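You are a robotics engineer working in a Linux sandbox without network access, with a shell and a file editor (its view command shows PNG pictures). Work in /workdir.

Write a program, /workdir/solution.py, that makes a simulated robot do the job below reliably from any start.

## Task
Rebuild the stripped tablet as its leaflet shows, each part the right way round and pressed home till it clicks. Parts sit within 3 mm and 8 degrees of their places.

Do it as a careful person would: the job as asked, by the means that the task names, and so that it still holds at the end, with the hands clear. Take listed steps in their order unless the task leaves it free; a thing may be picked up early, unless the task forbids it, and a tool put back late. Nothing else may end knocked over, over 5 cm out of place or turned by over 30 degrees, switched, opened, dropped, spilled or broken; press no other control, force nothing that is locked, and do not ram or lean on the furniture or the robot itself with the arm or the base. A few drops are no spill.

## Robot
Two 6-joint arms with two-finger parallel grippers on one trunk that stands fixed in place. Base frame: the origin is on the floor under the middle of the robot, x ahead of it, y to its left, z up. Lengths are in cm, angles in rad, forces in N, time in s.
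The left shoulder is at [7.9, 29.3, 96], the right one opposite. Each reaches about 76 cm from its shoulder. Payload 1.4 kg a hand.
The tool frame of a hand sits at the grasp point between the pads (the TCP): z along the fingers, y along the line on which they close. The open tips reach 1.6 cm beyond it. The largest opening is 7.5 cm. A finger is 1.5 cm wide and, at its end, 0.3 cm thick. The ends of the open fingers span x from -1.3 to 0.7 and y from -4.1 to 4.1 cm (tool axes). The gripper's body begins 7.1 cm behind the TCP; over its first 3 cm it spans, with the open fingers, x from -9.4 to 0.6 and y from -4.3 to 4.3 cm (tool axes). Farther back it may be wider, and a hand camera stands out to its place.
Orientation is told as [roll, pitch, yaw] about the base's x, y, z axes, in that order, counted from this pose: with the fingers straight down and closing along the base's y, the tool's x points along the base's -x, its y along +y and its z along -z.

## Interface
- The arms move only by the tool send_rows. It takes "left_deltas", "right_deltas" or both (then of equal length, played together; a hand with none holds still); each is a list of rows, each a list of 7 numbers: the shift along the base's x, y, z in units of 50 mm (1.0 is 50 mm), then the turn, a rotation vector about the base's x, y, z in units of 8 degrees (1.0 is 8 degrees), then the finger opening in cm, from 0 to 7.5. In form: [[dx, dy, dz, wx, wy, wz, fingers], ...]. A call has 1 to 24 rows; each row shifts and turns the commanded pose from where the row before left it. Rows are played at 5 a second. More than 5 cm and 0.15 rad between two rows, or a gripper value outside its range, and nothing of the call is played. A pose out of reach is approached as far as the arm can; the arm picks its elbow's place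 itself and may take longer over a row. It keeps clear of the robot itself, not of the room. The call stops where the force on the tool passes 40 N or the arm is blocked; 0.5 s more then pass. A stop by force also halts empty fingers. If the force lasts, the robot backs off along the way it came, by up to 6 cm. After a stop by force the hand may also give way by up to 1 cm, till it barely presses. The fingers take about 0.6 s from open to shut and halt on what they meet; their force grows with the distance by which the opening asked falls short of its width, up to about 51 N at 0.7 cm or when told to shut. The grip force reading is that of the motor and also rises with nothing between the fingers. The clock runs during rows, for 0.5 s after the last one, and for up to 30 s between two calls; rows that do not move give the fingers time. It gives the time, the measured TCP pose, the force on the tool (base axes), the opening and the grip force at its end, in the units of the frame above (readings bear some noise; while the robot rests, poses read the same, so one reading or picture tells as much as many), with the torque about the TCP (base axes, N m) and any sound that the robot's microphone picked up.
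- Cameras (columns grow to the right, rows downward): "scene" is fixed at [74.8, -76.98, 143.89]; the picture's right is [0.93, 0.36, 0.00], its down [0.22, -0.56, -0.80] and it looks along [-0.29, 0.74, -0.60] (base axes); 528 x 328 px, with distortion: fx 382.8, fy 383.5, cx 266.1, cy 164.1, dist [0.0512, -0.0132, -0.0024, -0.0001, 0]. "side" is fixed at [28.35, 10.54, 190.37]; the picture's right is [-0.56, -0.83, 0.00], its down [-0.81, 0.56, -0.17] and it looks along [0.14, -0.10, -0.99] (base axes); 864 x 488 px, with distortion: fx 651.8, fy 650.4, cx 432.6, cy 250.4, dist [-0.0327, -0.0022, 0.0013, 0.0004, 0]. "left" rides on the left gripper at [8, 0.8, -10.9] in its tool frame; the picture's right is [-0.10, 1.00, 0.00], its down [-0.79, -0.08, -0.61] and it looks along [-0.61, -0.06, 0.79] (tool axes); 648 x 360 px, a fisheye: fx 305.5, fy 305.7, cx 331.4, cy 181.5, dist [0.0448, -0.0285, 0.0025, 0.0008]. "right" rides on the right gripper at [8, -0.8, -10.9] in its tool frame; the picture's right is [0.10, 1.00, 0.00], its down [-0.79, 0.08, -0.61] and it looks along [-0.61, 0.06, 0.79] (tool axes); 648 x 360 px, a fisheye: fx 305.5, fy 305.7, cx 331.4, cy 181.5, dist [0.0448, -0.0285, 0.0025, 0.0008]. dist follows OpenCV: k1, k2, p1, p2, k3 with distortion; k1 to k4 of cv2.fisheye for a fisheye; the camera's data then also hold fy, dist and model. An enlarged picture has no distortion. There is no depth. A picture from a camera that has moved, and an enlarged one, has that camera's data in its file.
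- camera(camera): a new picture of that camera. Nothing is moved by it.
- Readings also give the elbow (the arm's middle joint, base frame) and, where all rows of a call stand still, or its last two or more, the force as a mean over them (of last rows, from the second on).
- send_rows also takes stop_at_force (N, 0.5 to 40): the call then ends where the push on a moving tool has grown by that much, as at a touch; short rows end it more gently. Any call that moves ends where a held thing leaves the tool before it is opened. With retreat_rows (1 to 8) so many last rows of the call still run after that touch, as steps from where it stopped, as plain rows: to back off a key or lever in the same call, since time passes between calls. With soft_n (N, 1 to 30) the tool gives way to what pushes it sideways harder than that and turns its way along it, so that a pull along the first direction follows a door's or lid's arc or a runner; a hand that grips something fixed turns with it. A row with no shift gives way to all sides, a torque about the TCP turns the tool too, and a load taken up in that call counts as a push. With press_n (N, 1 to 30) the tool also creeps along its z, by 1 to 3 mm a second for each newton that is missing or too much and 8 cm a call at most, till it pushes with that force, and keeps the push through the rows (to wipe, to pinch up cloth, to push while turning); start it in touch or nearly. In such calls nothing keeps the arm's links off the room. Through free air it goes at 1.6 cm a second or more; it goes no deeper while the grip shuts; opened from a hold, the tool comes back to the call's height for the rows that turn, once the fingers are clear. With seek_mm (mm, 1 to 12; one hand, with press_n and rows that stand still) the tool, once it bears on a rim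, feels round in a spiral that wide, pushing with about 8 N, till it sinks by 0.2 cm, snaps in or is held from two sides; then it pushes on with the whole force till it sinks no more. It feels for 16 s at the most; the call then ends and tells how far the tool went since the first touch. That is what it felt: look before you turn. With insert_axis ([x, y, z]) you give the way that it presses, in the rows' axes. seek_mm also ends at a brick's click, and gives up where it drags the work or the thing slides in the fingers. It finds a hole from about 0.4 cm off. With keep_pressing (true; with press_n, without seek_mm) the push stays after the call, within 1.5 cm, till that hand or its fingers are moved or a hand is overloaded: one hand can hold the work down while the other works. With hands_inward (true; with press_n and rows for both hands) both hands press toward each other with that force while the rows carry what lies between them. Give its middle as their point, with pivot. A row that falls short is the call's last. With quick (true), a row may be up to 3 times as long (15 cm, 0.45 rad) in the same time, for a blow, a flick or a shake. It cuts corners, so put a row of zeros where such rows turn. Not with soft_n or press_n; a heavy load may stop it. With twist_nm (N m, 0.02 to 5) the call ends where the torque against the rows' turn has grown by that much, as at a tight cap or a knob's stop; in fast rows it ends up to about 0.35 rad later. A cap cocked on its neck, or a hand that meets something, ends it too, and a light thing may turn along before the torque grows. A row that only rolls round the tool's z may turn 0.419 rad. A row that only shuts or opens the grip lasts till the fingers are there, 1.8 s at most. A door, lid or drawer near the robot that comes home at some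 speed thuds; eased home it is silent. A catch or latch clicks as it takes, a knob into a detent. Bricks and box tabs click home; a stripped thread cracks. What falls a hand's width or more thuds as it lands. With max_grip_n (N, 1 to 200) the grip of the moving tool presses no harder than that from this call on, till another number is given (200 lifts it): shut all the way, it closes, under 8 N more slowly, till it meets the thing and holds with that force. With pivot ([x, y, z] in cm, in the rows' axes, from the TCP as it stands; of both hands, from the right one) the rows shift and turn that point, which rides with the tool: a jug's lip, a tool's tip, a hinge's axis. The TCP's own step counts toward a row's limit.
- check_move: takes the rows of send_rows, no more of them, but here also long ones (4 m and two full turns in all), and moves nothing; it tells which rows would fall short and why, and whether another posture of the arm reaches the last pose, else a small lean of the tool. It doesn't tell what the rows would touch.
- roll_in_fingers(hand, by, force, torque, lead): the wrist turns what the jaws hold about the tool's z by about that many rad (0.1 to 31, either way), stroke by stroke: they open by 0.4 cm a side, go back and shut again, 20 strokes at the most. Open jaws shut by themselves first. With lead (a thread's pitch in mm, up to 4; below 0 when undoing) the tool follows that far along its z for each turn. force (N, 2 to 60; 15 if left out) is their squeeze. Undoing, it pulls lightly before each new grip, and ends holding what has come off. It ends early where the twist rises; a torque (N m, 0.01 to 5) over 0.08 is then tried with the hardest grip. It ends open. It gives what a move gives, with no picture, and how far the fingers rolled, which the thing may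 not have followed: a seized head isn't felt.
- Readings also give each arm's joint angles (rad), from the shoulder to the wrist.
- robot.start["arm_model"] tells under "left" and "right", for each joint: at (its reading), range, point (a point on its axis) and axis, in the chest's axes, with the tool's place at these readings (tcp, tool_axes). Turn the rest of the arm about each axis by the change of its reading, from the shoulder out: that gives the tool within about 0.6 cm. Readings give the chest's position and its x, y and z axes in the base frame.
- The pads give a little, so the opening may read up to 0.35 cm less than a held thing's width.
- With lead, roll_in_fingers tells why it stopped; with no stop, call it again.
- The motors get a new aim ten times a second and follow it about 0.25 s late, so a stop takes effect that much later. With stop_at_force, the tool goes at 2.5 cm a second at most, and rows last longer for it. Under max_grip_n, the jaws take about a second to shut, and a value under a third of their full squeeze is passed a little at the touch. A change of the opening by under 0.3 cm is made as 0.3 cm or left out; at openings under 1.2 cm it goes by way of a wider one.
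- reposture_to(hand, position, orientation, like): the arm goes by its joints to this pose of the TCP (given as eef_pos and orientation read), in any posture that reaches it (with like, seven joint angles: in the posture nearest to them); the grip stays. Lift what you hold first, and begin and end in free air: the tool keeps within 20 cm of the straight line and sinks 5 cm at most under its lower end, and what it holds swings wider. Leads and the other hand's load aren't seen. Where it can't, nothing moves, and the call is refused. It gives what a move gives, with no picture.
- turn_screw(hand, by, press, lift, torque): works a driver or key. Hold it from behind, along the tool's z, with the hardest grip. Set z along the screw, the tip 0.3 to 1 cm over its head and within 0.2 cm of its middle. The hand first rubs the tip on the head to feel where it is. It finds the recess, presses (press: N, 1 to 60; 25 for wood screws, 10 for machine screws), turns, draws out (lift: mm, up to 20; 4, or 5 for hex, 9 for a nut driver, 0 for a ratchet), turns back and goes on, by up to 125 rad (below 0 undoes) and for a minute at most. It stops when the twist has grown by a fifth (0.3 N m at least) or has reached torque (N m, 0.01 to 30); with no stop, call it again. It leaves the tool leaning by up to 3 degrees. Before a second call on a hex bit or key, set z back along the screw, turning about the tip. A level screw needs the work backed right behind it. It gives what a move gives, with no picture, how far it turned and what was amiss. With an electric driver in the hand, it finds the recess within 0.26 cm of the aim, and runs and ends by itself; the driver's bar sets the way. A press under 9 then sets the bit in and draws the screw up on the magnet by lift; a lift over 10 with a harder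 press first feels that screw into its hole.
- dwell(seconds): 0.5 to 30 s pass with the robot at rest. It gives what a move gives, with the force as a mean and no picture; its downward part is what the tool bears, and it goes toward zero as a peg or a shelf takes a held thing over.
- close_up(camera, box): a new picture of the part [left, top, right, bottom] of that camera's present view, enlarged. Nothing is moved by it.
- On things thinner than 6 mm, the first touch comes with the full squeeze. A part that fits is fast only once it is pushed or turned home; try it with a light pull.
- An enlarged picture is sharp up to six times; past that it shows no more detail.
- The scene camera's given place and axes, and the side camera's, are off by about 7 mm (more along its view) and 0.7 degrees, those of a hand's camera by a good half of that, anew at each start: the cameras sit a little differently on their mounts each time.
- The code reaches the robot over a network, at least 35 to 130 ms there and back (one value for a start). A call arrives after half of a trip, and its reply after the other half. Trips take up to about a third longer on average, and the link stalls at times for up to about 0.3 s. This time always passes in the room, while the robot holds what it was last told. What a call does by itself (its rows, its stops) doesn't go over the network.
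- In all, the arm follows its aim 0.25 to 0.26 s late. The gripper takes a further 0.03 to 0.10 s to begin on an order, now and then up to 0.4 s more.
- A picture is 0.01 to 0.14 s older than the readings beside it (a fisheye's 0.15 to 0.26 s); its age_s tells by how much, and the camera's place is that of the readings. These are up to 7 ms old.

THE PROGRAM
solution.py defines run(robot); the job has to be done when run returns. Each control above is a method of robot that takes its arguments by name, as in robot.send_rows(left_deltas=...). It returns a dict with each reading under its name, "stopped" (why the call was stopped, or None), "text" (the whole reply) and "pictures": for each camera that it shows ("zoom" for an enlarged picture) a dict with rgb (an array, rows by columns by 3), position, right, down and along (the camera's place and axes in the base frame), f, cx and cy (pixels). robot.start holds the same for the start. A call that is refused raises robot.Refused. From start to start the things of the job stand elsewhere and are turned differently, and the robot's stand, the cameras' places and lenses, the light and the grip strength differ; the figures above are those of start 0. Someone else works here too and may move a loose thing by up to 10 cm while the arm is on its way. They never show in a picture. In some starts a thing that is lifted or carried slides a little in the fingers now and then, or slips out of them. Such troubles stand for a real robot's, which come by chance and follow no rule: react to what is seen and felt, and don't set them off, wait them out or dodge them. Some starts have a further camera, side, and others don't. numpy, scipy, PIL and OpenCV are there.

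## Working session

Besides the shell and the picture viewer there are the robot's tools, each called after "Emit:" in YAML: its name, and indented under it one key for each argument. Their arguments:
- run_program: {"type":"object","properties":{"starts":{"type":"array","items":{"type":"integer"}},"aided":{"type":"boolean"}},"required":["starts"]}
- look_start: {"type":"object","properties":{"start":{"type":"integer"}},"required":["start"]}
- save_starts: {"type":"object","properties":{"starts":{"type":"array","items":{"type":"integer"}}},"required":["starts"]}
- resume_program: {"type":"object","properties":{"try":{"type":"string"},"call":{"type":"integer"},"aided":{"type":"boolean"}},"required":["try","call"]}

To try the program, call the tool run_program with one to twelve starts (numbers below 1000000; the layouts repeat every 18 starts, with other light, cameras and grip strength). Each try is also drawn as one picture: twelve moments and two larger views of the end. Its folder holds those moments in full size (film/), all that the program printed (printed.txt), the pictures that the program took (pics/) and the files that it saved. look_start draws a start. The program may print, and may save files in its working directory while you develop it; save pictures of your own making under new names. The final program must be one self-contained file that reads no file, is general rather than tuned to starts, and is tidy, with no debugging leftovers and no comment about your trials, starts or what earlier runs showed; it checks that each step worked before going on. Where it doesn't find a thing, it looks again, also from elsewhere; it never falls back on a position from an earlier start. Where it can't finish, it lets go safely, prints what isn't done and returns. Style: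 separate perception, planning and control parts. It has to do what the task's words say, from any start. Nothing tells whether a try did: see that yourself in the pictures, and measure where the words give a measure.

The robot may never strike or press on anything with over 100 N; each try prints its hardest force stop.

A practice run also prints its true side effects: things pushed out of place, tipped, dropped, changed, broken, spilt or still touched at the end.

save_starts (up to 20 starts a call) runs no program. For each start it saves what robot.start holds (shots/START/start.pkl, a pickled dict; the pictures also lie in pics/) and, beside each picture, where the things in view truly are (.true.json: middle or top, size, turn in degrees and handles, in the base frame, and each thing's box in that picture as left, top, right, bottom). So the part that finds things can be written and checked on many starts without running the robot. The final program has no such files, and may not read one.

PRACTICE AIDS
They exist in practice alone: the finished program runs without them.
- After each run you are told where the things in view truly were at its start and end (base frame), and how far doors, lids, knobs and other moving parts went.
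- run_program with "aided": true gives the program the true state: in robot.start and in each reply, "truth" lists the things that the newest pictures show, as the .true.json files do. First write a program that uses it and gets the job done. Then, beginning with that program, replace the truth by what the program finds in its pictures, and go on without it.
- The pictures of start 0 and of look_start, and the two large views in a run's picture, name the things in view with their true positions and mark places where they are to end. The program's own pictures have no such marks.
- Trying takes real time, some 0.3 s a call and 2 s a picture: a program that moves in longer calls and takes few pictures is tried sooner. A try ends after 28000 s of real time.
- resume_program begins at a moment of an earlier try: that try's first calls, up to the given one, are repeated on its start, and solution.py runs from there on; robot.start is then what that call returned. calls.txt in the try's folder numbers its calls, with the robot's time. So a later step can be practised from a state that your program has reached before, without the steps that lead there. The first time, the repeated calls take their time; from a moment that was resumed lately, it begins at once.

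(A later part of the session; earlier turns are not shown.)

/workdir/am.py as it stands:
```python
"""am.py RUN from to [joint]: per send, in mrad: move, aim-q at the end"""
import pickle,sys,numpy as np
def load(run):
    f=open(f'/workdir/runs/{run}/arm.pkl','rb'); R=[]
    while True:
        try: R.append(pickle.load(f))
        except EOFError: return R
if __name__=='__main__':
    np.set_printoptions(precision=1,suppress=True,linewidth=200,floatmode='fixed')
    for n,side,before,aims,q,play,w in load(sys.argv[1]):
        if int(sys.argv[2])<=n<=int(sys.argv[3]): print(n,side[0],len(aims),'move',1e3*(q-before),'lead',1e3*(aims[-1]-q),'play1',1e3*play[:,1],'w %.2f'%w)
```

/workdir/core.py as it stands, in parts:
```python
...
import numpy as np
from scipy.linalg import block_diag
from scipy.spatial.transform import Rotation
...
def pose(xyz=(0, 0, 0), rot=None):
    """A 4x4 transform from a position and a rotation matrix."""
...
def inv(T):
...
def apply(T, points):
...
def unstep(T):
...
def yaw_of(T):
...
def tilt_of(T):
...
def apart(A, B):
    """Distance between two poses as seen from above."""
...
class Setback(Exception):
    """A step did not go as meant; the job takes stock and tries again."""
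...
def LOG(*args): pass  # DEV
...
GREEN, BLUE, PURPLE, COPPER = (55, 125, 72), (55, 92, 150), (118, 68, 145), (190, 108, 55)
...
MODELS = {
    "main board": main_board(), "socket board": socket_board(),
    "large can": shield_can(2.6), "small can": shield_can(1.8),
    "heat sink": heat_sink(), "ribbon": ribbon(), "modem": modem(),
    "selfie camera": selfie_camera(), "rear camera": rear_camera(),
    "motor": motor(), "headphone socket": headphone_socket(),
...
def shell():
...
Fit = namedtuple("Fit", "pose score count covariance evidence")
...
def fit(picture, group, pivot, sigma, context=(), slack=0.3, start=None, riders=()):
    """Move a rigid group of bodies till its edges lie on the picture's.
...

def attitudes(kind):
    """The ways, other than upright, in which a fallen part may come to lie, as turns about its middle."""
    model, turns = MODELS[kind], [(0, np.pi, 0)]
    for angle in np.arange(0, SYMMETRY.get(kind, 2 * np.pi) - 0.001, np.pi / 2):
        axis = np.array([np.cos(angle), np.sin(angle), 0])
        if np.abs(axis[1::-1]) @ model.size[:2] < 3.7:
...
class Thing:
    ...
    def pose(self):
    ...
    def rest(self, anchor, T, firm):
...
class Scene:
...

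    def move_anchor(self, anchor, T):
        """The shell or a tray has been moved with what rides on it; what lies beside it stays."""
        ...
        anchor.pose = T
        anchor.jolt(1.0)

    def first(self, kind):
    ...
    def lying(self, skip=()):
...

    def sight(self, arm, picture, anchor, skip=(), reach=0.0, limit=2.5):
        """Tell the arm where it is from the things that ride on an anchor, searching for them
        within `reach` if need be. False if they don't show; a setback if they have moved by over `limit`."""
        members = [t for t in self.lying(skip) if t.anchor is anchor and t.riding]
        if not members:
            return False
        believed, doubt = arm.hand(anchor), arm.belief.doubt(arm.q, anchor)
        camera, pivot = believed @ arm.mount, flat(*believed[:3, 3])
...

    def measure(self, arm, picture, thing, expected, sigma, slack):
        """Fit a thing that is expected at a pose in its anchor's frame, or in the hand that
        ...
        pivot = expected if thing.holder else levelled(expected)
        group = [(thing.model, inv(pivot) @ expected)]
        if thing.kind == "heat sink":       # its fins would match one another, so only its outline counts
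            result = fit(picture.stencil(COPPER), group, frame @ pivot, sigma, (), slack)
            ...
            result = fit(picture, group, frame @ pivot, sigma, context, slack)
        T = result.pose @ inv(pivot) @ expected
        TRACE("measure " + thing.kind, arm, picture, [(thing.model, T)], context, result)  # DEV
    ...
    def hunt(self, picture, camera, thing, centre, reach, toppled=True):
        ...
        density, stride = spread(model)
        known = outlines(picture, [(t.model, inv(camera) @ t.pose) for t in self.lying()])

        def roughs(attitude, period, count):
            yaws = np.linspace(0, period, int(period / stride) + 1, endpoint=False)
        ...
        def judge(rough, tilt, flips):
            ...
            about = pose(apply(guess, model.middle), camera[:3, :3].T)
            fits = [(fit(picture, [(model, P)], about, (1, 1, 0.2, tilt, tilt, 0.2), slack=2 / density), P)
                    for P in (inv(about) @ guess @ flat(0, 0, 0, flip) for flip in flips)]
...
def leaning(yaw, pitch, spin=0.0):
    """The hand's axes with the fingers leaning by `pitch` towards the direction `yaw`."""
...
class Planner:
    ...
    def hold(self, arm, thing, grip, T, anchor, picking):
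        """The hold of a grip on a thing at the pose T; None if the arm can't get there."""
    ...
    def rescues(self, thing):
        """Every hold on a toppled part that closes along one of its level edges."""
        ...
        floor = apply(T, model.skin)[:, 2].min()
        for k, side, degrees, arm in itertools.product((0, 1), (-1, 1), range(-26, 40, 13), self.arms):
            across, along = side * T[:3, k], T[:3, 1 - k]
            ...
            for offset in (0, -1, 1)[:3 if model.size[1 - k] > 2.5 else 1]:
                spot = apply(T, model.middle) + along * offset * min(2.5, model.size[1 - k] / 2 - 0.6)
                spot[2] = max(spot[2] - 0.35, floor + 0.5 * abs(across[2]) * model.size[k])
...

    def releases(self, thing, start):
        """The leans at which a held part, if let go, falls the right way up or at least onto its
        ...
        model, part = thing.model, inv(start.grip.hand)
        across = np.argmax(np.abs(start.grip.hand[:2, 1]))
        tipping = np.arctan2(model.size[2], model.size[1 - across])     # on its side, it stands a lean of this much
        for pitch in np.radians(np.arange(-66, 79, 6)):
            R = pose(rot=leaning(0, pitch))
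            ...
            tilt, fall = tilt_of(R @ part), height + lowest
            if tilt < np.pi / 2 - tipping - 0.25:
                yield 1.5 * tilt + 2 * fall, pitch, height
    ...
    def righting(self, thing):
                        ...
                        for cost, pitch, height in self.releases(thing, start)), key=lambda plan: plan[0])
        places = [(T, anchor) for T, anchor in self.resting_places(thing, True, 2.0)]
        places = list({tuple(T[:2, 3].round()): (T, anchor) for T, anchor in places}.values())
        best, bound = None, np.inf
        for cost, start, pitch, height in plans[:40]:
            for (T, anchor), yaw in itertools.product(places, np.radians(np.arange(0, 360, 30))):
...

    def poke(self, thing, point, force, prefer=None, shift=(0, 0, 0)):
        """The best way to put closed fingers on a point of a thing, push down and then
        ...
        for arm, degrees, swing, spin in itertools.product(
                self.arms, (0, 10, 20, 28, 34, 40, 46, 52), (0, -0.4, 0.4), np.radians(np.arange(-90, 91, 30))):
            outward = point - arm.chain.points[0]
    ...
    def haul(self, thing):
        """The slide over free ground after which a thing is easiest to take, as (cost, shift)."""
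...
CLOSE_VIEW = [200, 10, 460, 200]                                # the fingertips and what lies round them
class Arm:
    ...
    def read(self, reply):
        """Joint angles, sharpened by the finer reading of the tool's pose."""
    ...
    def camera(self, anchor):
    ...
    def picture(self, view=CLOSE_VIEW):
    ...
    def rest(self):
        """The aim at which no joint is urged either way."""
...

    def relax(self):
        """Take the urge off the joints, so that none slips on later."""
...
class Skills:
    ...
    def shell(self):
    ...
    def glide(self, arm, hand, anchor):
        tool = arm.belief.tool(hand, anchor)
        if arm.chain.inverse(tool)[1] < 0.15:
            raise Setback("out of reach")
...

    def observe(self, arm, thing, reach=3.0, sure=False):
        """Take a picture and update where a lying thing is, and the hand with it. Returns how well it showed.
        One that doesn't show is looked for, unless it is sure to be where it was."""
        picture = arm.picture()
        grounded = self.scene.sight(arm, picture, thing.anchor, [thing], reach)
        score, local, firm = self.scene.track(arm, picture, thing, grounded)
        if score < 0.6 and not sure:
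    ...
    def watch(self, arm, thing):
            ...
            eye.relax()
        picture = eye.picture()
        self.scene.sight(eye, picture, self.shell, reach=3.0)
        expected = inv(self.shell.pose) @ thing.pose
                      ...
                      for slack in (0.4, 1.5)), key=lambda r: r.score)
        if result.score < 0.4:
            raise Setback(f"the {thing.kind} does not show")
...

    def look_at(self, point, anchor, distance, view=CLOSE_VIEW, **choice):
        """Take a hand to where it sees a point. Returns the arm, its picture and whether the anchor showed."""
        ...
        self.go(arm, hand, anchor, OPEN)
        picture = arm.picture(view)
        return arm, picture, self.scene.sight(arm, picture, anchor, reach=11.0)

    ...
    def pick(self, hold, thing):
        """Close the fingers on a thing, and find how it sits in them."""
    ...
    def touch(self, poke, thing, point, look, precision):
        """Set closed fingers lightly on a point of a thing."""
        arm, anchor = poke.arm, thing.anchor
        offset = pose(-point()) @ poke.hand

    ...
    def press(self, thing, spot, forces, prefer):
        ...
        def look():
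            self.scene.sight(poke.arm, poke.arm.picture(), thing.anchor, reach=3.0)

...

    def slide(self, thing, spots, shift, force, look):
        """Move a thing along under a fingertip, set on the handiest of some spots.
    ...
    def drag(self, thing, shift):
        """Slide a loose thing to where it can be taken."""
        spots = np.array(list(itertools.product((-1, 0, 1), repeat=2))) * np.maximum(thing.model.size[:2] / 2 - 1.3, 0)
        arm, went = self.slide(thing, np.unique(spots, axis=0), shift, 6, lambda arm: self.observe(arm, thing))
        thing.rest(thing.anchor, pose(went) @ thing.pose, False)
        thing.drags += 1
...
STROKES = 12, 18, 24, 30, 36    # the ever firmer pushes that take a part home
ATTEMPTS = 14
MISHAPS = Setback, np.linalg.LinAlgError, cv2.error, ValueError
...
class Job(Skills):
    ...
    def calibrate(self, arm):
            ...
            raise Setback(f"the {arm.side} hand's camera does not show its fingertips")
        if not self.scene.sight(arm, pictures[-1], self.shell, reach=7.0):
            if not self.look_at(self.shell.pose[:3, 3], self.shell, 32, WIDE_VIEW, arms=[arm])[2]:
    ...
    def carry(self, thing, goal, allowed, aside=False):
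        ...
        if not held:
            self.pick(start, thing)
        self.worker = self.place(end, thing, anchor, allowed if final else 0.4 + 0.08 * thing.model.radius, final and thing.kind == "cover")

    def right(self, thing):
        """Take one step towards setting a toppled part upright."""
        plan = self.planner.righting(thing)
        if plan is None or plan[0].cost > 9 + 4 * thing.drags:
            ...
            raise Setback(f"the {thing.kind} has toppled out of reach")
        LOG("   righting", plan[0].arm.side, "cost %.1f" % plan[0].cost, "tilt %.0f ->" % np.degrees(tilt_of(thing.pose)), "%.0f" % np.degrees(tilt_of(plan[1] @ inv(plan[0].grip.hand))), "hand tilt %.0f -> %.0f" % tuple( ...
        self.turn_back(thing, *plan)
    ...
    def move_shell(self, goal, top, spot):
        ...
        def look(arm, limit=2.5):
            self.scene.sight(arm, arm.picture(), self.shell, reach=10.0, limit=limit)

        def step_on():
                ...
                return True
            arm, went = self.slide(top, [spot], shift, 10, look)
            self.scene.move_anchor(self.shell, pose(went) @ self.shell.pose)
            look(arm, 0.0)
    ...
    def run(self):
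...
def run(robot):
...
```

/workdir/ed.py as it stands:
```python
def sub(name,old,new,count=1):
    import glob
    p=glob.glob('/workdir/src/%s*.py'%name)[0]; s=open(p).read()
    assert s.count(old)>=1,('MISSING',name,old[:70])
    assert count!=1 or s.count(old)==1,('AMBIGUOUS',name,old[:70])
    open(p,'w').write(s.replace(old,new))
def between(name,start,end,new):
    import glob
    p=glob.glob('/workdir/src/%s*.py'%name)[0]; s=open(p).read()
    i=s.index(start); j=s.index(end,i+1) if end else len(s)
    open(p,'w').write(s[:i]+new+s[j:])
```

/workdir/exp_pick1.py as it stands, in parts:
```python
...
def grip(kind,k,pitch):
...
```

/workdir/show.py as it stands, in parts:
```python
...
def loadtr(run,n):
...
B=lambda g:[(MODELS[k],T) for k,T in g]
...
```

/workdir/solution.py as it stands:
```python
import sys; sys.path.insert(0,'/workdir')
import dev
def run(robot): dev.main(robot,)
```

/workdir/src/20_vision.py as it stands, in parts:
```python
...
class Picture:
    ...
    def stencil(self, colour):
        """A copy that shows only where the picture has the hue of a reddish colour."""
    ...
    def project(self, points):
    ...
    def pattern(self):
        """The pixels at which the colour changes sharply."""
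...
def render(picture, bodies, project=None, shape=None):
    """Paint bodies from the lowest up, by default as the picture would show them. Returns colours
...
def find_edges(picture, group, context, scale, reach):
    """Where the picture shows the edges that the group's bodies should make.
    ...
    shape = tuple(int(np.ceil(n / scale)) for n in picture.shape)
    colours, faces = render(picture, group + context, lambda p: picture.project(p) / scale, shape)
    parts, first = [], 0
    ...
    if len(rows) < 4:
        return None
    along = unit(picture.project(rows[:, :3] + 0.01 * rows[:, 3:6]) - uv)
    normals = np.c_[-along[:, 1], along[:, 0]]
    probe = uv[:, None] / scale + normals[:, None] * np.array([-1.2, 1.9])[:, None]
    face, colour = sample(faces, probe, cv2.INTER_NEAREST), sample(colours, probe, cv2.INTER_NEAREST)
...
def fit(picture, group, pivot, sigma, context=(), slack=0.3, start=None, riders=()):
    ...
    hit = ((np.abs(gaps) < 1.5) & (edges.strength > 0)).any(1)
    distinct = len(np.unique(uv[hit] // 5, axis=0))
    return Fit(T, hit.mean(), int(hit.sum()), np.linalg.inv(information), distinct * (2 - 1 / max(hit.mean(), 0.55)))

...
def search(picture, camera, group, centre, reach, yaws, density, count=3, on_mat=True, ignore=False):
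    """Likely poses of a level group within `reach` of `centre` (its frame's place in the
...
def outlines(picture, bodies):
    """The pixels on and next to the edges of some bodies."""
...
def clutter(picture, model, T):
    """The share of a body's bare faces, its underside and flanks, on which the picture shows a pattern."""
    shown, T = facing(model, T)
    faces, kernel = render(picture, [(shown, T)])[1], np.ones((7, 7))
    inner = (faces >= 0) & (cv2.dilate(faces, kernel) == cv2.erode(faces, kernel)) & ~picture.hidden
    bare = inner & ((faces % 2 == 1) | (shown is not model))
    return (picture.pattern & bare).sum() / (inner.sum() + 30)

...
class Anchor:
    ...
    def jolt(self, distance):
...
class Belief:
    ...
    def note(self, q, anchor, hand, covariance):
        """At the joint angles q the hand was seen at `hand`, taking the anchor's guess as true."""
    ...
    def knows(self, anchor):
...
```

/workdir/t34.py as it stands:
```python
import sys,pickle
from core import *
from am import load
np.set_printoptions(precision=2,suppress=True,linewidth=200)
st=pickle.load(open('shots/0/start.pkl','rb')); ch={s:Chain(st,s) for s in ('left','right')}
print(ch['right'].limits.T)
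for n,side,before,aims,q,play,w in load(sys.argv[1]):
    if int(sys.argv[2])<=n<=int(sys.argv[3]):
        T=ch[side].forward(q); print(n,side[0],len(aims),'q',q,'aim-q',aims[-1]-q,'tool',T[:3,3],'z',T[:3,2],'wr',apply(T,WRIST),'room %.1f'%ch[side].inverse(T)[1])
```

View /workdir/v/a.png

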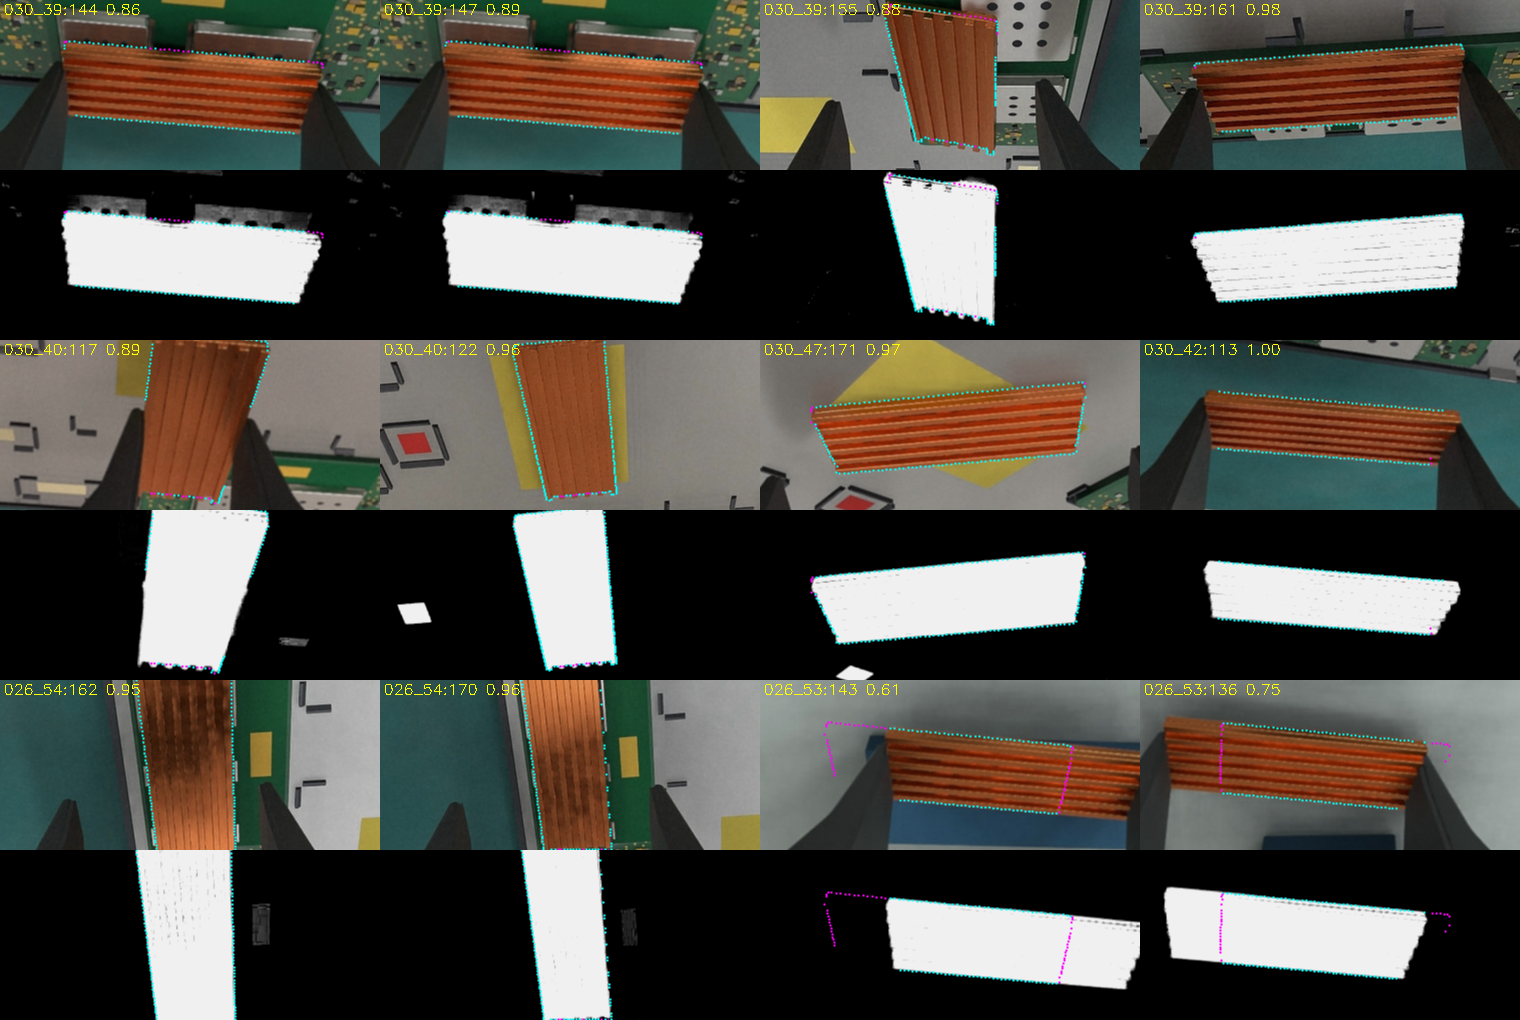

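```bash
cd /workdir && cat > t44.py <<'EOF'
import re,sys,glob,collections,multiprocessing as mp
from vt import *
from show import loadtr,B
from scipy.linalg import eigh
cv2.setNumThreads(1)
def one(run):
    out=[]
    ks=sorted({int(m[1]) for l in open(run+'/log.txt') for m in [re.search(r'#(\d+) measure',l)] if m})
    for k in ks[::2]:
        p,d,fits=loadtr(run,k); tag,g,c,s=[f for f in fits if f[0].startswith('measure')][-1]
        pat=None
        if 'heat' in tag:
            f=render(p,B(g))[1]; inner=(cv2.erode((f>=0).astype(np.uint8),np.ones((9,9)))>0)&~p.hidden; pat=(p.pattern&inner).sum()/(inner.sum()+1)
            p=p.stencil(COPPER); c=[]; g=[(g[0][0],fit(p,[(MODELS['heat sink'],np.eye(4))],g[0][1],(.5,.5,.3,.06,.06,.1),(),.8).pose)]
        e=find_edges(p,B(g),B(c),1,4)
        if e is None: continue
        uv=p.project(e.points); hit=((abs(e.places-(uv*e.normals).sum(1)[:,None])<1.5)&(e.strength>0)).any(1)
        n=e.normals; w=eigh(n[hit].T@n[hit]+2*np.eye(2),n.T@n+2*np.eye(2))[0][0]
        out.append((tag[8:],run[-2:],k,hit.mean(),w,pat))
    return out
R=sum(mp.Pool(2).map(one,sorted(glob.glob('runs/030*'))+['runs/026_start53']),[])
for kind in MODELS:
    r=[x for x in R if x[0]==kind and x[3]>.55]
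    if r: print('%-16s n%3d score %.2f worst p5 %.2f p50 %.2f'%(kind,len(r),np.median([x[3] for x in r]),*np.percentile([x[4] for x in r],(5,50))),' '.join('%s:%d(%.2f/%.2f)'%x[1:5] for x in r if x[4]+.35<min(x[3],.75))[:230])
print(np.percentile([x[5] for x in R if x[5] is not None and x[3]>.8],(0,2,5,10,25,50)).round(2))
EOF
python t44.py
```

```text
main board       n 97 score 0.83 worst p5 0.71 p50 0.80 
socket board     n 66 score 0.90 worst p5 0.77 p50 0.87 
large can        n 73 score 0.99 worst p5 0.92 p50 0.98 
small can        n 59 score 0.98 worst p5 0.91 p50 0.96 
heat sink        n118 score 0.94 worst p5 0.08 p50 0.84 42:114(0.94/0.32) 42:116(0.90/0.19) 42:118(0.91/0.18) 47:173(0.95/0.38) 53:120(0.82/0.16) 53:124(0.78/0.08) 53:126(0.78/0.08) 53:128(0.79/0.09) 53:130(0.79/0.09) 53:132(0.78/0.08) 53:134(0.78/0.08) 53:136(0.77/0.08) 53:142(0.68/0.
ribbon           n 59 score 0.90 worst p5 0.71 p50 0.87 
modem            n 57 score 0.76 worst p5 0.60 p50 0.72 
selfie camera    n 34 score 0.96 worst p5 0.75 p50 0.95 
rear camera      n 34 score 1.00 worst p5 0.74 p50 1.00 
motor            n 39 score 0.94 worst p5 0.78 p50 0.93 
headphone socket n 52 score 0.93 worst p5 0.67 p50 0.91 
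antenna          n109 score 0.95 worst p5 0.82 p50 0.93 
speaker          n 70 score 1.00 worst p5 0.98 p50 1.00 
battery          n163 score 0.93 worst p5 0.70 p50 0.92 
cover            n 51 score 0.87 worst p5 0.65 p50 0.84 
[0.09 0.13 0.16 0.21 0.29 0.56]
```

```bash
cd /workdir && cat > e27.py <<'EOF'
from ed import *
sub('00','from scipy.linalg import block_diag','from scipy.linalg import block_diag, eigh')
sub('20','''    distinct = len(np.unique(uv[hit] // 5, axis=0))
    return Fit(T, hit.mean(), int(hit.sum()), np.linalg.inv(information), distinct * (2 - 1 / max(hit.mean(), 0.55)))''',
'''    weakest = eigh(*(n.T @ n + 2 * np.eye(2) for n in (edges.normals[hit], edges.normals)))[0][0]
    score = min(hit.mean(), 0.45 + weakest)     # edges of one direction alone prove little
    evidence = len(np.unique(uv[hit] // 5, axis=0)) * (2 - 1 / max(score, 0.55))
    return Fit(T, score, int(hit.sum()), np.linalg.inv(information), evidence)''')
between('25','''        group = [(thing.model, inv(pivot) @ expected)]
''','''        T = result.pose @ inv''','''        result = fit(telling(picture, thing.kind), [(thing.model, inv(pivot) @ expected)], frame @ pivot, sigma, context, slack)
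''')
sub('25','''def attitudes(kind):''','''def telling(picture, kind):
    """What a part is fitted to. The heat sink's fins would match one another, so only its outline counts."""
    return picture.stencil(COPPER) if kind == "heat sink" else picture


def attitudes(kind):''')
sub('20','''    colours, faces = render(picture, group + context, lambda''','''    colours, faces = render(picture, group + context * (not picture.outlines_only), lambda''')
sub('25','''        known = outlines(picture, [(t.model, inv(camera) @ t.pose) for t in self.lying()])
''','''        known = outlines(picture, [(t.model, inv(camera) @ t.pose) for t in self.lying()])
        shapes = telling(picture, thing.kind)
''')
sub('25','''fits = [(fit(picture, [(model, P)]''','''fits = [(fit(shapes, [(model, P)]''')
sub('20','''    """The share of a body's bare faces, its underside and flanks, on which the picture shows a pattern."""''',
'''    """The share of a body's bare faces, its underside and flanks, on which the picture shows a pattern.
    For the heat sink's top it is the other way round: that should show its fins."""''')
sub('20','''    bare = inner & ((faces % 2 == 1) | (shown is not model))
''','''    if shown is MODELS["heat sink"]:
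        return max(0, 0.25 - 3 * (picture.pattern & inner).sum() / (inner.sum() + 30))
    bare = inner & ((faces % 2 == 1) | (shown is not model))
''')
EOF
python e27.py && python build.py && time python t36.py 029_start62 029_start63
```

```text
ok  62:260 modem true 0 -> q 0.65 tilt 0 off 0.0 6s | 0.64/0 0.51/42 0.47/56 0.46/56
BAD 62:641 antenna true 90 -> q 0.00 tilt 0 off 0.0 5s | 
BAD 62:774 battery true None -> q 0.83 tilt 7 off 0.0 1s | 0.83/7
ok  63:106 small ca true 180 -> q 0.66 tilt 179 off 0.0 3s | 0.66/179 0.51/177 0.42/134 0.43/154
BAD 63:113 small ca true 90 -> q 0.47 tilt 90 off 0.0 3s | 
ok  63:276 modem true 0 -> q 0.59 tilt 1 off 0.0 6s | 0.59/1 0.47/55 0.41/136
57 of 60
real	1m24.924s
user	2m46.278s
sys	0m0.446s
```

```bash
cd /workdir && python lg.py 030_start40 478 700 | cut -c1-190
```

```text
478 DONE heat sink [-0. 0. 0. 0. 0. 0.002] TRUE copper heat sink [54.5, 8.3, 75.3] yaw -90.0 tilt 0 z [75.1, 75.4]
478 CHECKPOINT 478 == fit ribbon pics 155 real 577s cpu 54s
478 route right cost 1.5 + 0.1 pitch 28 at [-0. -0.159 0.] w 1.4 open 1.9 3.4 final tilt 0.00
   servo x2 e 0.2
491 closed w 1.09 tips at [0.002 -0.169 0.106]
496 STOPPED send_rows stopped in row 16 (right hand): the held thing left the tool; the commanded pose is now the measured one
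496 HEARD heard: thud
498 SETBACK stopped in row 16 (right hand): the held thing left the tool; the commanded pose is now the measured one
500 SETBACK the ribbon is not in the fingers
508 found ribbon 0.78 [53.294 3.378 75.192] yaw -94 tilt 178
508 slide ribbon left spot [-0. -4.05 0.34] shift [-2.298 1.928 0.] pitch 40
   servo x2 e 0.2
520 went [-2.84 2.122 -0.236] hand turned [0.009 0.018 -0.003] lag [-0.014 0.012 0.042 0.103 0.019 -0.036]
524 dragged to [50.31 4.63 75.231] yaw -105 tilt 177
524 slide ribbon left spot [-0. -4.05 0.34] shift [-3. 0. 0.] pitch 40
   servo x3 e 0.4
537 went [-3.444 0.246 -0.065] hand turned [-0.001 0.023 0.013] lag [0.019 0.017 0.041 0.098 0.015 -0.018]
541 dragged to [47.238 5.188 75.229] yaw -53 tilt 177
541 righting left cost 1.0 tilt 177 -> 74 hand tilt 39 -> 66 w 1.4 at [43.821 24.03 81.917]
   servo x3 e 0.8
555 STOPPED send_rows stopped in row 1 (left hand): the force on the tool passed its limit at 40 N (the readings are from after the stop); the commanded pose is now the measu
557 SETBACK stopped in row 1 (left hand): the force on the tool passed its limit at 40 N (the readings are from after the stop); the commanded pose is now the measured one
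557 slide ribbon left spot [-0. -4.05 0.34] shift [-1.5 2.598 0.] pitch 40
   servo x1 e 1.2
567 went [-1.786 2.712 -0.068] hand turned [0.004 0.005 0.002] lag [-0.02 0.01 0.038 0.11 0.035 -0.042]
571 JUMP [0.776 -1.815 1.469 0.006 -0.019 -0.022] [0.132 0.131 0.13 0.006 0.006 0.006]
571 SETBACK the shell or a tray has moved
571 slide ribbon left spot [-0. -4.05 0.34] shift [-1.5 -2.598 0.] pitch 40
   servo x3 e 0.5
584 went [-1.458 -2.132 -0.059] hand turned [0.01 0.002 0.018] lag [0.029 0.005 0.028 0.078 -0.023 0.]
588 JUMP [-0.988 -0.183 0.225 0. 0.012 0.012] [0.132 0.132 0.129 0.006 0.006 0.006]
588 dragged to [45.247 6.199 75.115] yaw -157 tilt 176
588 slide ribbon left spot [-0. -4.05 0.34] shift [-1.5 -2.598 0.] pitch 40
   servo x2 e 0.4
600 went [-1.593 -2.424 -0.305] hand turned [-0.002 0.009 0.008] lag [0.028 0.042 -0.003 0.063 -0.081 0.034]
604 JUMP [1.079 0.441 0.378 -0.001 -0.018 0.018] [0.138 0.136 0.136 0.006 0.006 0.006]
604 dragged to [45.36 6.259 75.092] yaw -46 tilt 178
604 slide ribbon left spot [-0. -4.05 0.34] shift [-0.521 2.954 0.] pitch 40
   servo x2 e 0.7
615 went [-0.745 2.94 -0.101] hand turned [-0.001 0.009 -0.003] lag [-0.024 0.008 0.042 0.109 0.002 0.]
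619 JUMP [-1.357 1.268 1.116 -0.004 0.025 -0.028] [0.14 0.138 0.138 0.006 0.006 0.006]
619 dragged to [45.476 6.905 75.12] yaw -71 tilt 177
619 slide ribbon left spot [-0. -4.05 0.34] shift [-0.521 2.954 0.] pitch 40
   servo x4 e 0.3
636 went [-0.991 3.137 -0.265] hand turned [0.011 0.019 0.003] lag [-0.024 0.006 0.034 0.077 0.045 -0.043]
640 JUMP [2.062 -1.476 1.427 -0.001 -0.026 -0.03] [0.139 0.138 0.131 0.006 0.006 0.006]
640 SETBACK the shell or a tray has moved
640 slide ribbon left spot [-0. -4.05 0.34] shift [-0.521 -2.954 0.] pitch 40
   servo x3 e 0.4
653 went [-0.823 -2.444 -0.207] hand turned [0.006 0.015 0.011] lag [0.03 0.025 -0.011 0.074 -0.009 0.005]
657 JUMP [-2.119 0.202 -0.254 0. 0.031 0.033] [0.136 0.135 0.123 0.005 0.005 0.006]
657 SETBACK the shell or a tray has moved
657 slide ribbon left spot [-0. -4.05 0.34] shift [0.521 -2.954 0.] pitch 46
   servo x3 e 0.8
672 went [0.219 -2.346 -0.294] hand turned [0.012 0.014 0.012] lag [0.023 0.037 -0.021 0.018 -0.077 0.033]
676 JUMP [1.042 0.381 -0.163 0.005 -0.011 0.01] [0.147 0.145 0.14 0.006 0.006 0.006]
676 dragged to [44.287 7.644 75.132] yaw -18 tilt 178
676 SETBACK the ribbon is out of reach
676 SETBACK the ribbon is out of reach
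```

```bash
cd /workdir && for r in 030_start39 030_start40 030_start42 030_start47 030_start53 030_start54; do echo $r; python lg.py $r | grep -E "route|closed|left the tool|missed|== " | grep -v SETBACK.stopped | awk '/== /{k=$0} /route/{r=$0} /closed/{c=$0; if (k~/batt/) print "   ", substr(r,1,70), "|", substr(c,index(c,"w "))} /left the tool/{print "  DROP", $1, substr($0,index($0,"row"),14), substr(k,index(k,"=="),16), (k~/batt/?"":substr(r,1,70) " | " substr(c,index(c,"w ")))}'; done
```

```text
030_start39
    56 route left cost 0.2 + 0.6 pitch 0 at [0. 0.5 0.24] w 5.6 open 6.1 7 | w 5.58 tips at [-0.007 0.829 -0.033]
    95 route left cost 1.2 + 0.2 pitch 20 at [0. 0.25 0.24] w 5.6 open 6.1 | w 5.51 tips at [0.001 0.25 0.226]
    1357 route left cost 0.2 + 0.8 pitch 10 at [-0. -0.4 0.24] w 5.6 open  | w 5.54 tips at [0.001 -0.446 0.217]
    1489 route left cost 2.3 + 2.5 pitch 10 at [-0. -0.4 0.24] w 5.6 open  | w 5.54 tips at [0.003 -0.341 0.253]
030_start40
  DROP 496 rows stopped i == fit ribbon pi 478 route right cost 1.5 + 0.1 pitch 28 at [-0. -0.159 0.] w 1.4 open  | w 1.09 tips at [0.002 -0.169 0.106]
030_start42
    59 route left cost 0.2 + 0.0 pitch 10 at [-0. -0.4 0.24] w 5.6 open 6. | w 5.54 tips at [0.005 -0.265 0.046]
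    1060 route left cost 0.0 + 0.8 pitch 10 at [-0. -0.4 0.24] w 5.6 open  | w 5.52 tips at [-0.002 -0.553 0.068]
    1133 route right cost 6.8 + 0.8 pitch 34 at [-0. -3.291 0.24] w 5.6 op | w 5.52 tips at [0.008 -3.236 0.199]
030_start47
    56 route left cost 2.9 + 0.0 pitch 28 at [-0. -3.359 0.24] w 5.6 open  | w 5.53 tips at [0.004 -3.671 0.098]
  DROP 79 rows stopped i == clear battery 
    89 route left cost 3.6 + 0.0 pitch 28 at [-0. -3.359 0.24] w 5.6 open  | w 5.53 tips at [-0.009 -3.212 0.208]
  DROP 532 rows stopped i == fit heat sink 515 route right cost 4.7 + 1.2 pitch 34 at [-0. -0.091 -0.12] w 5.6 op | w 5.54 tips at [0.021 -0.184 -0.066]
    1319 route left cost 1.0 + 0.8 pitch 20 at [-0. -1.85 0.24] w 5.6 open | w 5.53 tips at [-0.007 -1.762 0.291]
030_start53
    57 route right cost 2.6 + 0.1 pitch 28 at [0. 3.359 0.24] w 5.6 open 6 | w 5.52 tips at [0.005 3.142 0.222]
  DROP 75 rows stopped i == clear battery 
    85 route right cost 0.4 + 0.0 pitch 20 at [0. 0.25 0.24] w 5.6 open 6. | w 5.52 tips at [0.002 0.191 0.24]
    1072 route right cost 1.0 + 0.1 pitch 20 at [0. 1.85 0.24] w 5.6 open  | w 5.52 tips at [0.004 1.957 0.352]
    1109 route left cost 0.2 + 0.8 pitch 10 at [-0. -0.4 0.24] w 5.6 open  | w 5.54 tips at [-0.008 -0.483 0.247]
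  DROP 1129 rows stopped i == fit battery p 
    1139 route right cost 0.1 + 0.8 pitch 10 at [-0. -0.4 0.24] w 5.6 open | w 5.54 tips at [0.008 -0.274 0.325]
    1241 route right cost 2.5 + 0.1 pitch 20 at [0. 1.85 0.24] w 5.6 open  | w 5.52 tips at [-0.004 1.863 0.273]
  DROP 1256 rows stopped i == fit battery p 
    1266 route right cost 2.1 + 0.1 pitch 28 at [-0. -1.441 0.24] w 5.6 op | w 5.52 tips at [0.004 -1.339 0.151]
    1304 route left cost 0.6 + 1.2 pitch 20 at [-0. -0.25 0.24] w 5.6 open | w 5.52 tips at [-0.004 -0.257 0.316]
  DROP 1386 rows stopped i == fit cover pic 1357 route left cost 0.8 + 0.2 pitch 20 at [0. 1.295 1.9] w 2.4 open 2 | w 2.37 tips at [0.014 1.186 1.675]
030_start54
    59 route right cost 0.0 + 0.1 pitch 10 at [0. 0.4 0.24] w 5.6 open 6.1 | w 5.54 tips at [-0.008 0.515 0.156]
  DROP 811 rows stopped i == fit modem pic 789 route right cost 0.2 + 0.0 pitch 10 at [0.4 -0. -0.06] w 3.0 open  | w 2.92 tips at [0.459 0.002 -0.008]
    1393 route left cost 0.1 + 0.8 pitch 10 at [-0. -0.4 0.24] w 5.6 open  | w 5.54 tips at [0. -0.358 0.097]
    1462 route right cost 0.2 + 0.1 pitch 10 at [0. 0.4 0.24] w 5.6 open 6 | w 5.54 tips at [-0.001 0.343 0.005]
    1504 route left cost 0.1 + 0.8 pitch 10 at [-0. -0.4 0.24] w 5.6 open  | w 5.52 tips at [-0.005 -0.214 0.338]
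```

```bash
cd /workdir && python t34.py 030_start40 543 558 | cut -c1-170; python lg.py 030_start40 541 557 -v; sed -n '553,558p' runs/030_start40/calls.txt | cut -c1-200
```

```text
[[-2.58 -1.54  0.24 -1.54  0.03 -2.06]
 [ 3.02  2.06  3.05  1.54  3.11  2.06]]
543 l 20 q [ 0.58  0.48  2.05 -0.07  1.75  0.18] aim-q [ 0.01  0.02 -0.02  0.02  0.01 -0.02] tool [44.68  7.18 81.45] z [ 0.61 -0.19 -0.76] wr [37.65  9.27 96.98] room 10
544 l 3 q [ 0.58  0.5   2.05 -0.09  1.75  0.18] aim-q [ 0.    0.02 -0.   -0.02 -0.    0.  ] tool [44.82  7.1  80.98] z [ 0.62 -0.2  -0.76] wr [37.74  9.21 96.48] room 10.
546 l 5 q [ 0.57  0.58  2.08 -0.21  1.73  0.16] aim-q [-0.01  0.02  0.02 -0.03 -0.02 -0.02] tool [44.9   7.02 77.97] z [ 0.61 -0.21 -0.76] wr [37.82  9.36 93.44] room 9.8
548 l 3 q [ 0.57  0.58  2.08 -0.26  1.73  0.16] aim-q [-0.   -0.    0.   -0.03 -0.   -0.  ] tool [45.8   6.45 78.67] z [ 0.65 -0.23 -0.73] wr [38.06  9.22 93.75] room 9.8
550 l 5 q [ 0.57  0.6   2.08 -0.26  1.72  0.16] aim-q [-0.    0.03 -0.   -0.   -0.   -0.  ] tool [45.5   6.62 77.81] z [ 0.63 -0.23 -0.74] wr [38.01  9.25 93.04] room 9.8
551 l 1 q [ 0.57  0.6   2.08 -0.26  1.72  0.16] aim-q [-0.   -0.   -0.   -0.01  0.    0.  ] tool [45.52  6.59 77.89] z [ 0.63 -0.23 -0.74] wr [38.02  9.24 93.11] room 9.8
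553 l 7 q [ 0.57  0.62  2.08 -0.26  1.72  0.16] aim-q [-0.    0.03 -0.   -0.   -0.   -0.  ] tool [45.1   6.86 76.7 ] z [ 0.62 -0.22 -0.75] wr [37.93  9.3  92.11] room 9.8
554 l 1 q [ 0.57  0.62  2.08 -0.26  1.72  0.16] aim-q [-0.   -0.    0.   -0.01 -0.   -0.  ] tool [45.13  6.85 76.8 ] z [ 0.62 -0.22 -0.75] wr [37.94  9.29 92.2 ] room 9.8
558 l 1 q [ 0.57  0.47  2.11 -0.15  1.72  0.16] aim-q [-0. -0. -0. -0.  0.  0.] tool [44.34  7.33 81.2 ] z [ 0.62 -0.22 -0.75] wr [37.03  9.88 96.53] room 9.5
     #148 sight 0.86 2261
     #148 measure ribbon 0.76 207
     #148 measure ribbon 0.75 209
541 dragged to [47.238 5.188 75.229] yaw -53 tilt 177
541 righting left cost 1.0 tilt 177 -> 74 hand tilt 39 -> 66 w 1.4 at [43.821 24.03 81.917]
     #149 sight 0.80 2341
     #149 measure ribbon 0.89 263
     #149 measure ribbon 0.90 265
     #150 sight 0.81 1922
     #150 measure ribbon 0.94 266
     #150 measure ribbon 0.95 268
547 servo [0.829 -0.101 -0.015 -0.025 -0.006] z 0.24 |e| 4.2
     #151 sight 0.81 1990
     #151 measure ribbon 0.94 264
     #151 measure ribbon 0.94 264
549 servo [-0.09 0.15 0.009 0.006 -0.001] z 0.85 |e| 0.9
     #152 sight 0.80 1868
     #152 measure ribbon 0.96 268
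     #152 measure ribbon 0.96 268
552 servo [-0.067 0.147 0.009 0.006 -0.001] z 0.09 |e| 0.8
555 STOPPED send_rows stopped in row 1 (left hand): the force on the tool passed its limit at 40 N (the readings are from after the stop); the commanded pose is now the measu
557 SETBACK stopped in row 1 (left hand): the force on the tool passed its limit at 40 N (the readings are from after the stop); the commanded pose is now the measured one
557 slide ribbon left spot [-0. -4.05 0.34] shift [-1.5 2.598 0.] pitch 40
553 695.8 s send_rows
554 696.5 s send_rows
555 698.5 s send_rows
556 699.9 s send_rows
557 700.7 s reposture_to
558 708.1 s send_rows
```

```bash
cd /workdir && cat > e28.py <<'EOF'
from ed import *
# -- sightings
between('25','    def sight(self','        members = [','''    def sight(self, arm, picture, anchor, skip, reach):
        """Where a picture shows the hand to be, as (pose, covariance), by the things that ride
        on an anchor. They are searched for within `reach` if need be. None if they don't show."""
''')
sub('25','''        if not members:
            return False
''','''        if not members:
            return None
''')
between('25','''            return False
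        hand = pivot @ inv(best.pose)''','    def measure(','''            return None
        return pivot @ inv(best.pose) @ inv(arm.mount), 4 * best.covariance + np.diag(np.repeat([0.005, 0.0005], 3) ** 2)

''')
sub('25','''    def move_anchor(self, anchor, T):''','''    def move_anchor(self, anchor, T, doubt):''')
sub('25','''        anchor.jolt(1.0)
''','''        anchor.jolt(doubt)
''')
sub('40','''    def relax(self):''','''    def dwell(self, seconds):
        self.read(self.robot.dwell(seconds=seconds))

    def relax(self):''')
sub('50','''    def observe(self, arm, thing''','''    def view(self, arm, anchor, reach, skip=(), box=CLOSE_VIEW, limit=2.5):
        """Take a picture and tell the arm where it is. Returns the picture and whether the anchor showed.
        A surprise is looked at twice, as the arm may have been swaying. If it stays and is beyond
        the limit, it is the anchor that has moved."""
        jumps = []
        while len(jumps) < 2:
            picture = arm.picture(box)
            sighting = self.scene.sight(arm, picture, anchor, skip, reach)
            if sighting is None:
                return picture, False
            (hand, covariance), believed = sighting, arm.hand(anchor)
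            jumps.append((hand - believed)[:2, 3])
            jump, doubt = np.linalg.norm(jumps[-1]), arm.belief.doubt(arm.q, anchor)[:2].max()
            if jump < 3 * doubt:
                break
            LOG("   JUMP", unstep(inv(believed) @ hand), "doubt %.2f" % doubt)  # DEV
            arm.dwell(0.7)
        else:
            sway = np.linalg.norm(jumps[1] - jumps[0])
            covariance = covariance + np.diag(np.repeat([sway, sway / 25], 3) ** 2)
            jump = max(0, jump - 2 * sway)
            anchor.jolt(jump)
        if arm.belief.knows(anchor) and jump + 8 * abs(yaw_of(hand @ inv(believed))) > limit * (1 + doubt):
            self.scene.move_anchor(anchor, believed @ inv(hand) @ anchor.pose, 1.0)
            raise Setback("the shell or a tray has moved")
        arm.belief.note(arm.q, anchor, hand, covariance)
        return picture, True

    def observe(self, arm, thing''')
sub('50','''        picture = arm.picture()
        grounded = self.scene.sight(arm, picture, thing.anchor, [thing], reach)
''','''        picture, grounded = self.view(arm, thing.anchor, reach, [thing])
''')
sub('50','''        picture = arm.picture()
        self.scene.sight(arm, picture, thing.anchor, reach=4.0 * (thing.kind != "cover"))
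''','''        picture, _ = self.view(arm, thing.anchor, 4.0 * (thing.kind != "cover"))
''')
between('50','''        picture = eye.picture()
''','''        if result.score < 0.4:''','''        picture, _ = self.view(eye, self.shell, 3.0)

        def best_fit(guesses):
            return max((self.scene.measure(eye, picture, thing, inv(self.shell.pose) @ T, (1, 1, 0.5, 0.05, 0.05, 0.05), slack)
                        for T in guesses for slack in (0.4, 1.5)), key=lambda r: r.score)

        result = best_fit([thing.pose])
        if result.score < 0.55:
            yaws = yaw_of(thing.pose) + np.linspace(-0.2, 0.2, 5)
            found = search(picture, eye.camera(self.shell), [(thing.model, np.eye(4))], thing.pose[:3, 3], 8, yaws, 3)
            result = best_fit([thing.pose] + [T for _, T in found])
''')
sub('50','''        picture = arm.picture(view)
        return arm, picture, self.scene.sight(arm, picture, anchor, reach=11.0)''','''        return arm, *self.view(arm, anchor, 11.0, box=box)''')
sub('50','''def look_at(self, point, anchor, distance, view=CLOSE_VIEW, **choice)''','''def look_at(self, point, anchor, distance, box=CLOSE_VIEW, **choice)''')
sub('50','''            self.scene.sight(poke.arm, poke.arm.picture(), thing.anchor, reach=3.0)''','''            self.view(poke.arm, thing.anchor, 3.0)''')
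sub('60','''        if not self.scene.sight(arm, pictures[-1], self.shell, reach=7.0):''','''        if not self.view(arm, self.shell, 7.0)[1]:''')
sub('60','''            self.scene.sight(arm, arm.picture(), self.shell, reach=10.0, limit=limit)''','''            self.view(arm, self.shell, 10.0, limit=limit)''')
sub('60','''pose(went) @ self.shell.pose)''','''pose(went) @ self.shell.pose, 1.5)''')
sub('50','''[1] < 0.15:''','''[1] < 0.3:''',2)
# -- plan anew after the pick
sub('60','''            self.pick(start, thing)
''','''            self.pick(start, thing)
            now = self.planner.hold(start.arm, thing, start.grip._replace(hand=inv(thing.local)), end.pose, anchor, False)
            if now is None or now.cost > end.cost + 2:
                return      # it sits otherwise in the fingers than was planned for
''')
# -- reach of a fingertip
sub('35','(0, 10, 20, 28, 34, 40, 46, 52), (0, -0.4, 0.4), np.radians(np.arange(-90, 91, 30))):','(0, 10, 20, 28, 34, 40, 46, 52, 58, 62), (0, -0.4, 0.4), np.radians(np.arange(-90, 91, 30))):')
between('50','''    def slide(self''','''        arm, anchor = poke.arm, thing.anchor
        LOG("   slide"''','''    def slide(self, thing, choices, shift, force, look):
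        """Move a thing along under a fingertip, set on the handiest spot of the first
        choice that has any within reach. Returns the arm and how far the fingertip went."""
        for spots in choices:
            spots = np.c_[spots, thing.model.height(np.array(spots, float))]
            pokes = [(self.planner.poke(thing, apply(thing.pose, spot), force, shift=shift), spot) for spot in spots]
            poke, spot = min(pokes, key=lambda item: item[0].cost if item[0] else np.inf)
            if poke:
                break
        else:
            raise Setback(f"the {thing.kind} is out of reach")
''')
between('50','''        spots = np.array(list(itertools.product((-1, 0, 1)''','''        thing.rest(thing.anchor, pose(went)''','''        grid = np.array(list(itertools.product((-1, 0, 1), repeat=2)))
        choices = [np.unique(grid * np.maximum(thing.model.size[:2] / 2 - inset, 0), axis=0) for inset in (1.3, 0.55)]
        arm, went = self.slide(thing, choices, shift, 6, lambda arm: self.observe(arm, thing))
''')
sub('60','self.slide(top, [spot], shift','self.slide(top, [[spot]], shift')
sub('60','ATTEMPTS = 14','ATTEMPTS = 30')
# -- righting
sub('35','range(-26, 40, 13)','(-26, -13, 0, 13, 26, 33, 38)')
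sub('35','min(2.5, model.size[1 - k] / 2 - 0.6)','min(3.5, 0.8 * model.size[1 - k] / 2 - 0.4)')
between('35','    def releases(self','        across = np.argmax','''    def releases(self, thing, start, turning):
        """The leans at which a held part, if let go, falls the right way up or at least onto its
        side, or else stays as it lay, as (cost, lean, the hand's height over the ground)."""
        model, part = thing.model, inv(start.grip.hand)
''')
sub('35','np.arange(-66, 79, 6)','np.arange(-84, 85, 4)')
between('35','''            if tilt < np.pi / 2 - tipping''','''        places = [(T, anchor) for''','''            if not turning:
                yield 8 * abs(tilt - tilt_of(thing.pose)) + 8 * fall, pitch, height
            elif tilt < np.pi / 2 - tipping - 0.25:
                yield 1.5 * tilt + 2 * fall + 0.1 * height, pitch, height
            elif abs(tilt - np.pi / 2) < tipping - 0.1 and tilt_of(thing.pose) > 2.2:
                yield 7 + 8 * fall, pitch, height

    def righting(self, thing, turning):
        """How to turn a toppled part back, or without turning to lay it where that is easier, as (hold
        on it, the hand's pose to let it go at, anchor); None if there is no way."""
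        plans = sorted(((start.cost + cost, start, pitch, height) for start in self.rescues(thing)
                        for cost, pitch, height in self.releases(thing, start, turning)), key=lambda plan: plan[0])
''')
between('35','''        for cost, start, pitch, height in plans[:40]''','''    def poke(''','''        for cost, start, pitch, height in plans[:80]:
            for (T, anchor), yaw in itertools.product(places, np.radians(np.arange(0, 360, 30))):
                stretch = np.linalg.norm(T[:2, 3] - start.arm.chain.points[0, :2])
                total = cost + 0.03 * apart(T, thing.pose) + 0.15 * max(0, abs(stretch - 40) - 7)
                hands = [pose(T[:3, 3] + (0, 0, height), leaning(yaw, pitch))]
                hands += [] if turning else [pose(T[:3, 3] + (0, 0, 0.1), leaning(yaw, np.radians(38)))]
                for hand in hands:
                    stance = self.stance(start.arm, hand, anchor, [thing]) if total < bound - 0.3 else None
                    total += np.inf if stance is None else stance
                if total < bound:
                    best, bound = (start, hands[0], anchor), total
        return best

''')
between('60','''        plan = self.planner.righting(thing)''','''        LOG("   righting"''','''        def effort(plan):
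            return plan[0].cost if plan else np.inf

        plan, bearable = self.planner.righting(thing, True), 6 + 4 * thing.shifts
        if effort(plan) > bearable:
            plan = min(plan, self.planner.righting(thing, False), key=effort)
            shift = self.planner.haul(thing)[1] if effort(plan) > bearable + 3 else None
            thing.shifts += shift is None
            if shift is not None:
                return self.drag(thing, shift)
        if plan is None:
            raise Setback(f"the {thing.kind} has toppled out of reach")
''')
for f in ('25','50','60'):
    import glob; p=glob.glob('/workdir/src/%s*.py'%f)[0]; s=open(p).read(); open(p,'w').write(s.replace('.drags','.shifts'))
sub('25','self.shifts = 0','self.shifts = 0         # how often it has been moved to make it easier to take')
EOF
python e28.py && python build.py && grep -n "scene.sight\|move_anchor" src/*.py && python lg.py 030_start47 164 260 -s | cut -c1-120 | head -50
```

```text
src/25_scene.py:90:    def move_anchor(self, anchor, T, doubt):
src/50_skills.py:132:            sighting = self.scene.sight(arm, picture, anchor, skip, reach)
src/50_skills.py:148:            self.scene.move_anchor(anchor, believed @ inv(hand) @ anchor.pose, 1.0)
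src/60_job.py:275:            self.scene.move_anchor(self.shell, pose(went) @ self.shell.pose, 1.5)
164 SETBACK the shell or a tray has moved
164 shell at [-0.445 -9.695 0. 0. 0. -0.047]
164 CHECKPOINT 164 == fit main board pics 61 real 219s cpu 38s
164 route right cost 3.0 + 3.5 pitch 28 at [3.759 -0. -0.12] w 4.0 open 4.5 6.0 final tilt 0.05
172 servo [-0.02 -0.455 0.003 -0.016 -0.01] z -0.30 |e| 2.3
174 servo [-0.103 -0.016 0.002 0.003 -0.008] z -0.44 |e| 0.6
179 servo [-0.125 0.063 0.003 0.005 -0.007] z 1.25 |e| 0.7
182 servo [-0.074 -0.063 0.003 0.002 -0.008] z -0.00 |e| 0.5
186 servo [0.027 -0.464 0.002 -0.014 -0.008] z -0.47 |e| 1.9
190 servo [-0.033 -0.163 0.001 0.001 -0.008] z 0.25 |e| 0.7
193 servo [-0.02 -0.182 0.001 0.001 -0.007] z 0.22 |e| 0.7
196 servo [-0.008 -0.205 0.001 -0.001 -0.007] z 0.15 |e| 0.8
199 closed w 3.91 tips at [3.942 0.005 -0.1]
206 servo [0.159 -0.612 0.003 -0.013 -0.005] z -0.10 |e| 12.8
208 servo [0.048 0.017 0.006 0.012 -0.002] z 0.02 |e| 1.1
211 landed [0.02 0.119 0.314 0.018 -0.002 0.001] gap 0.28 drop 0.01
214 landed [0.047 0.088 0.266 0.017 -0.003 0.001] gap 0.22 drop 0.01
217 landed [0.136 -0.057 0.111 0.014 -0.001 0.001] gap 0.08 drop 0.01
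221 servo [0.252 -0.223 0.004 0.01 0.001] z 0.53 |e| 6.8
224 SETBACK the hand has met something
224 route right cost 0.0 + 5.6 pitch 27 at [3.977 0.005 -0.065] w 4.1 open 4.6 None final tilt 0.10
229 servo [0.194 -0.151 0.006 -0.008 0.] z 0.28 |e| 5.0
232 servo [0.169 -0.114 0.005 -0.007 0.] z 0.13 |e| 4.1
234 servo [0.041 0.038 0.001 0.001 0.001] z 0.21 |e| 1.1
237 landed [0.222 -0.306 0.001 -0.008 0.009 -0.] gap -0.03 drop 0.00
240 servo [0.323 -0.398 -0.01 -0.011 -0.001] z 0.05 |e| 10.4
242 servo [0.287 -0.444 -0.016 -0.001 -0.] z -0.57 |e| 10.7
245 servo [0.455 -0.706 -0.011 -0.008 -0.] z 0.10 |e| 17.0
247 servo [-0.073 0.081 -0.028 0.03 0.002] z 0.44 |e| 2.4
250 servo [0.073 -0.147 -0.027 0.024 0.001] z -0.13 |e| 3.4
252 servo [-0.009 -0.252 -0.045 0.027 -0.002] z -0.42 |e| 5.3
254 servo [0.363 -0.286 -0.007 -0.004 0.003] z 0.21 |e| 9.3
256 servo [0.235 -0.143 -0.011 0.006 -0.003] z 0.09 |e| 5.6
258 servo [0.061 -0.197 -0.021 0.006 -0.005] z -0.18 |e| 4.2
260 servo [0.035 -0.093 -0.024 0.015 -0.] z -0.44 |e| 2.1
```

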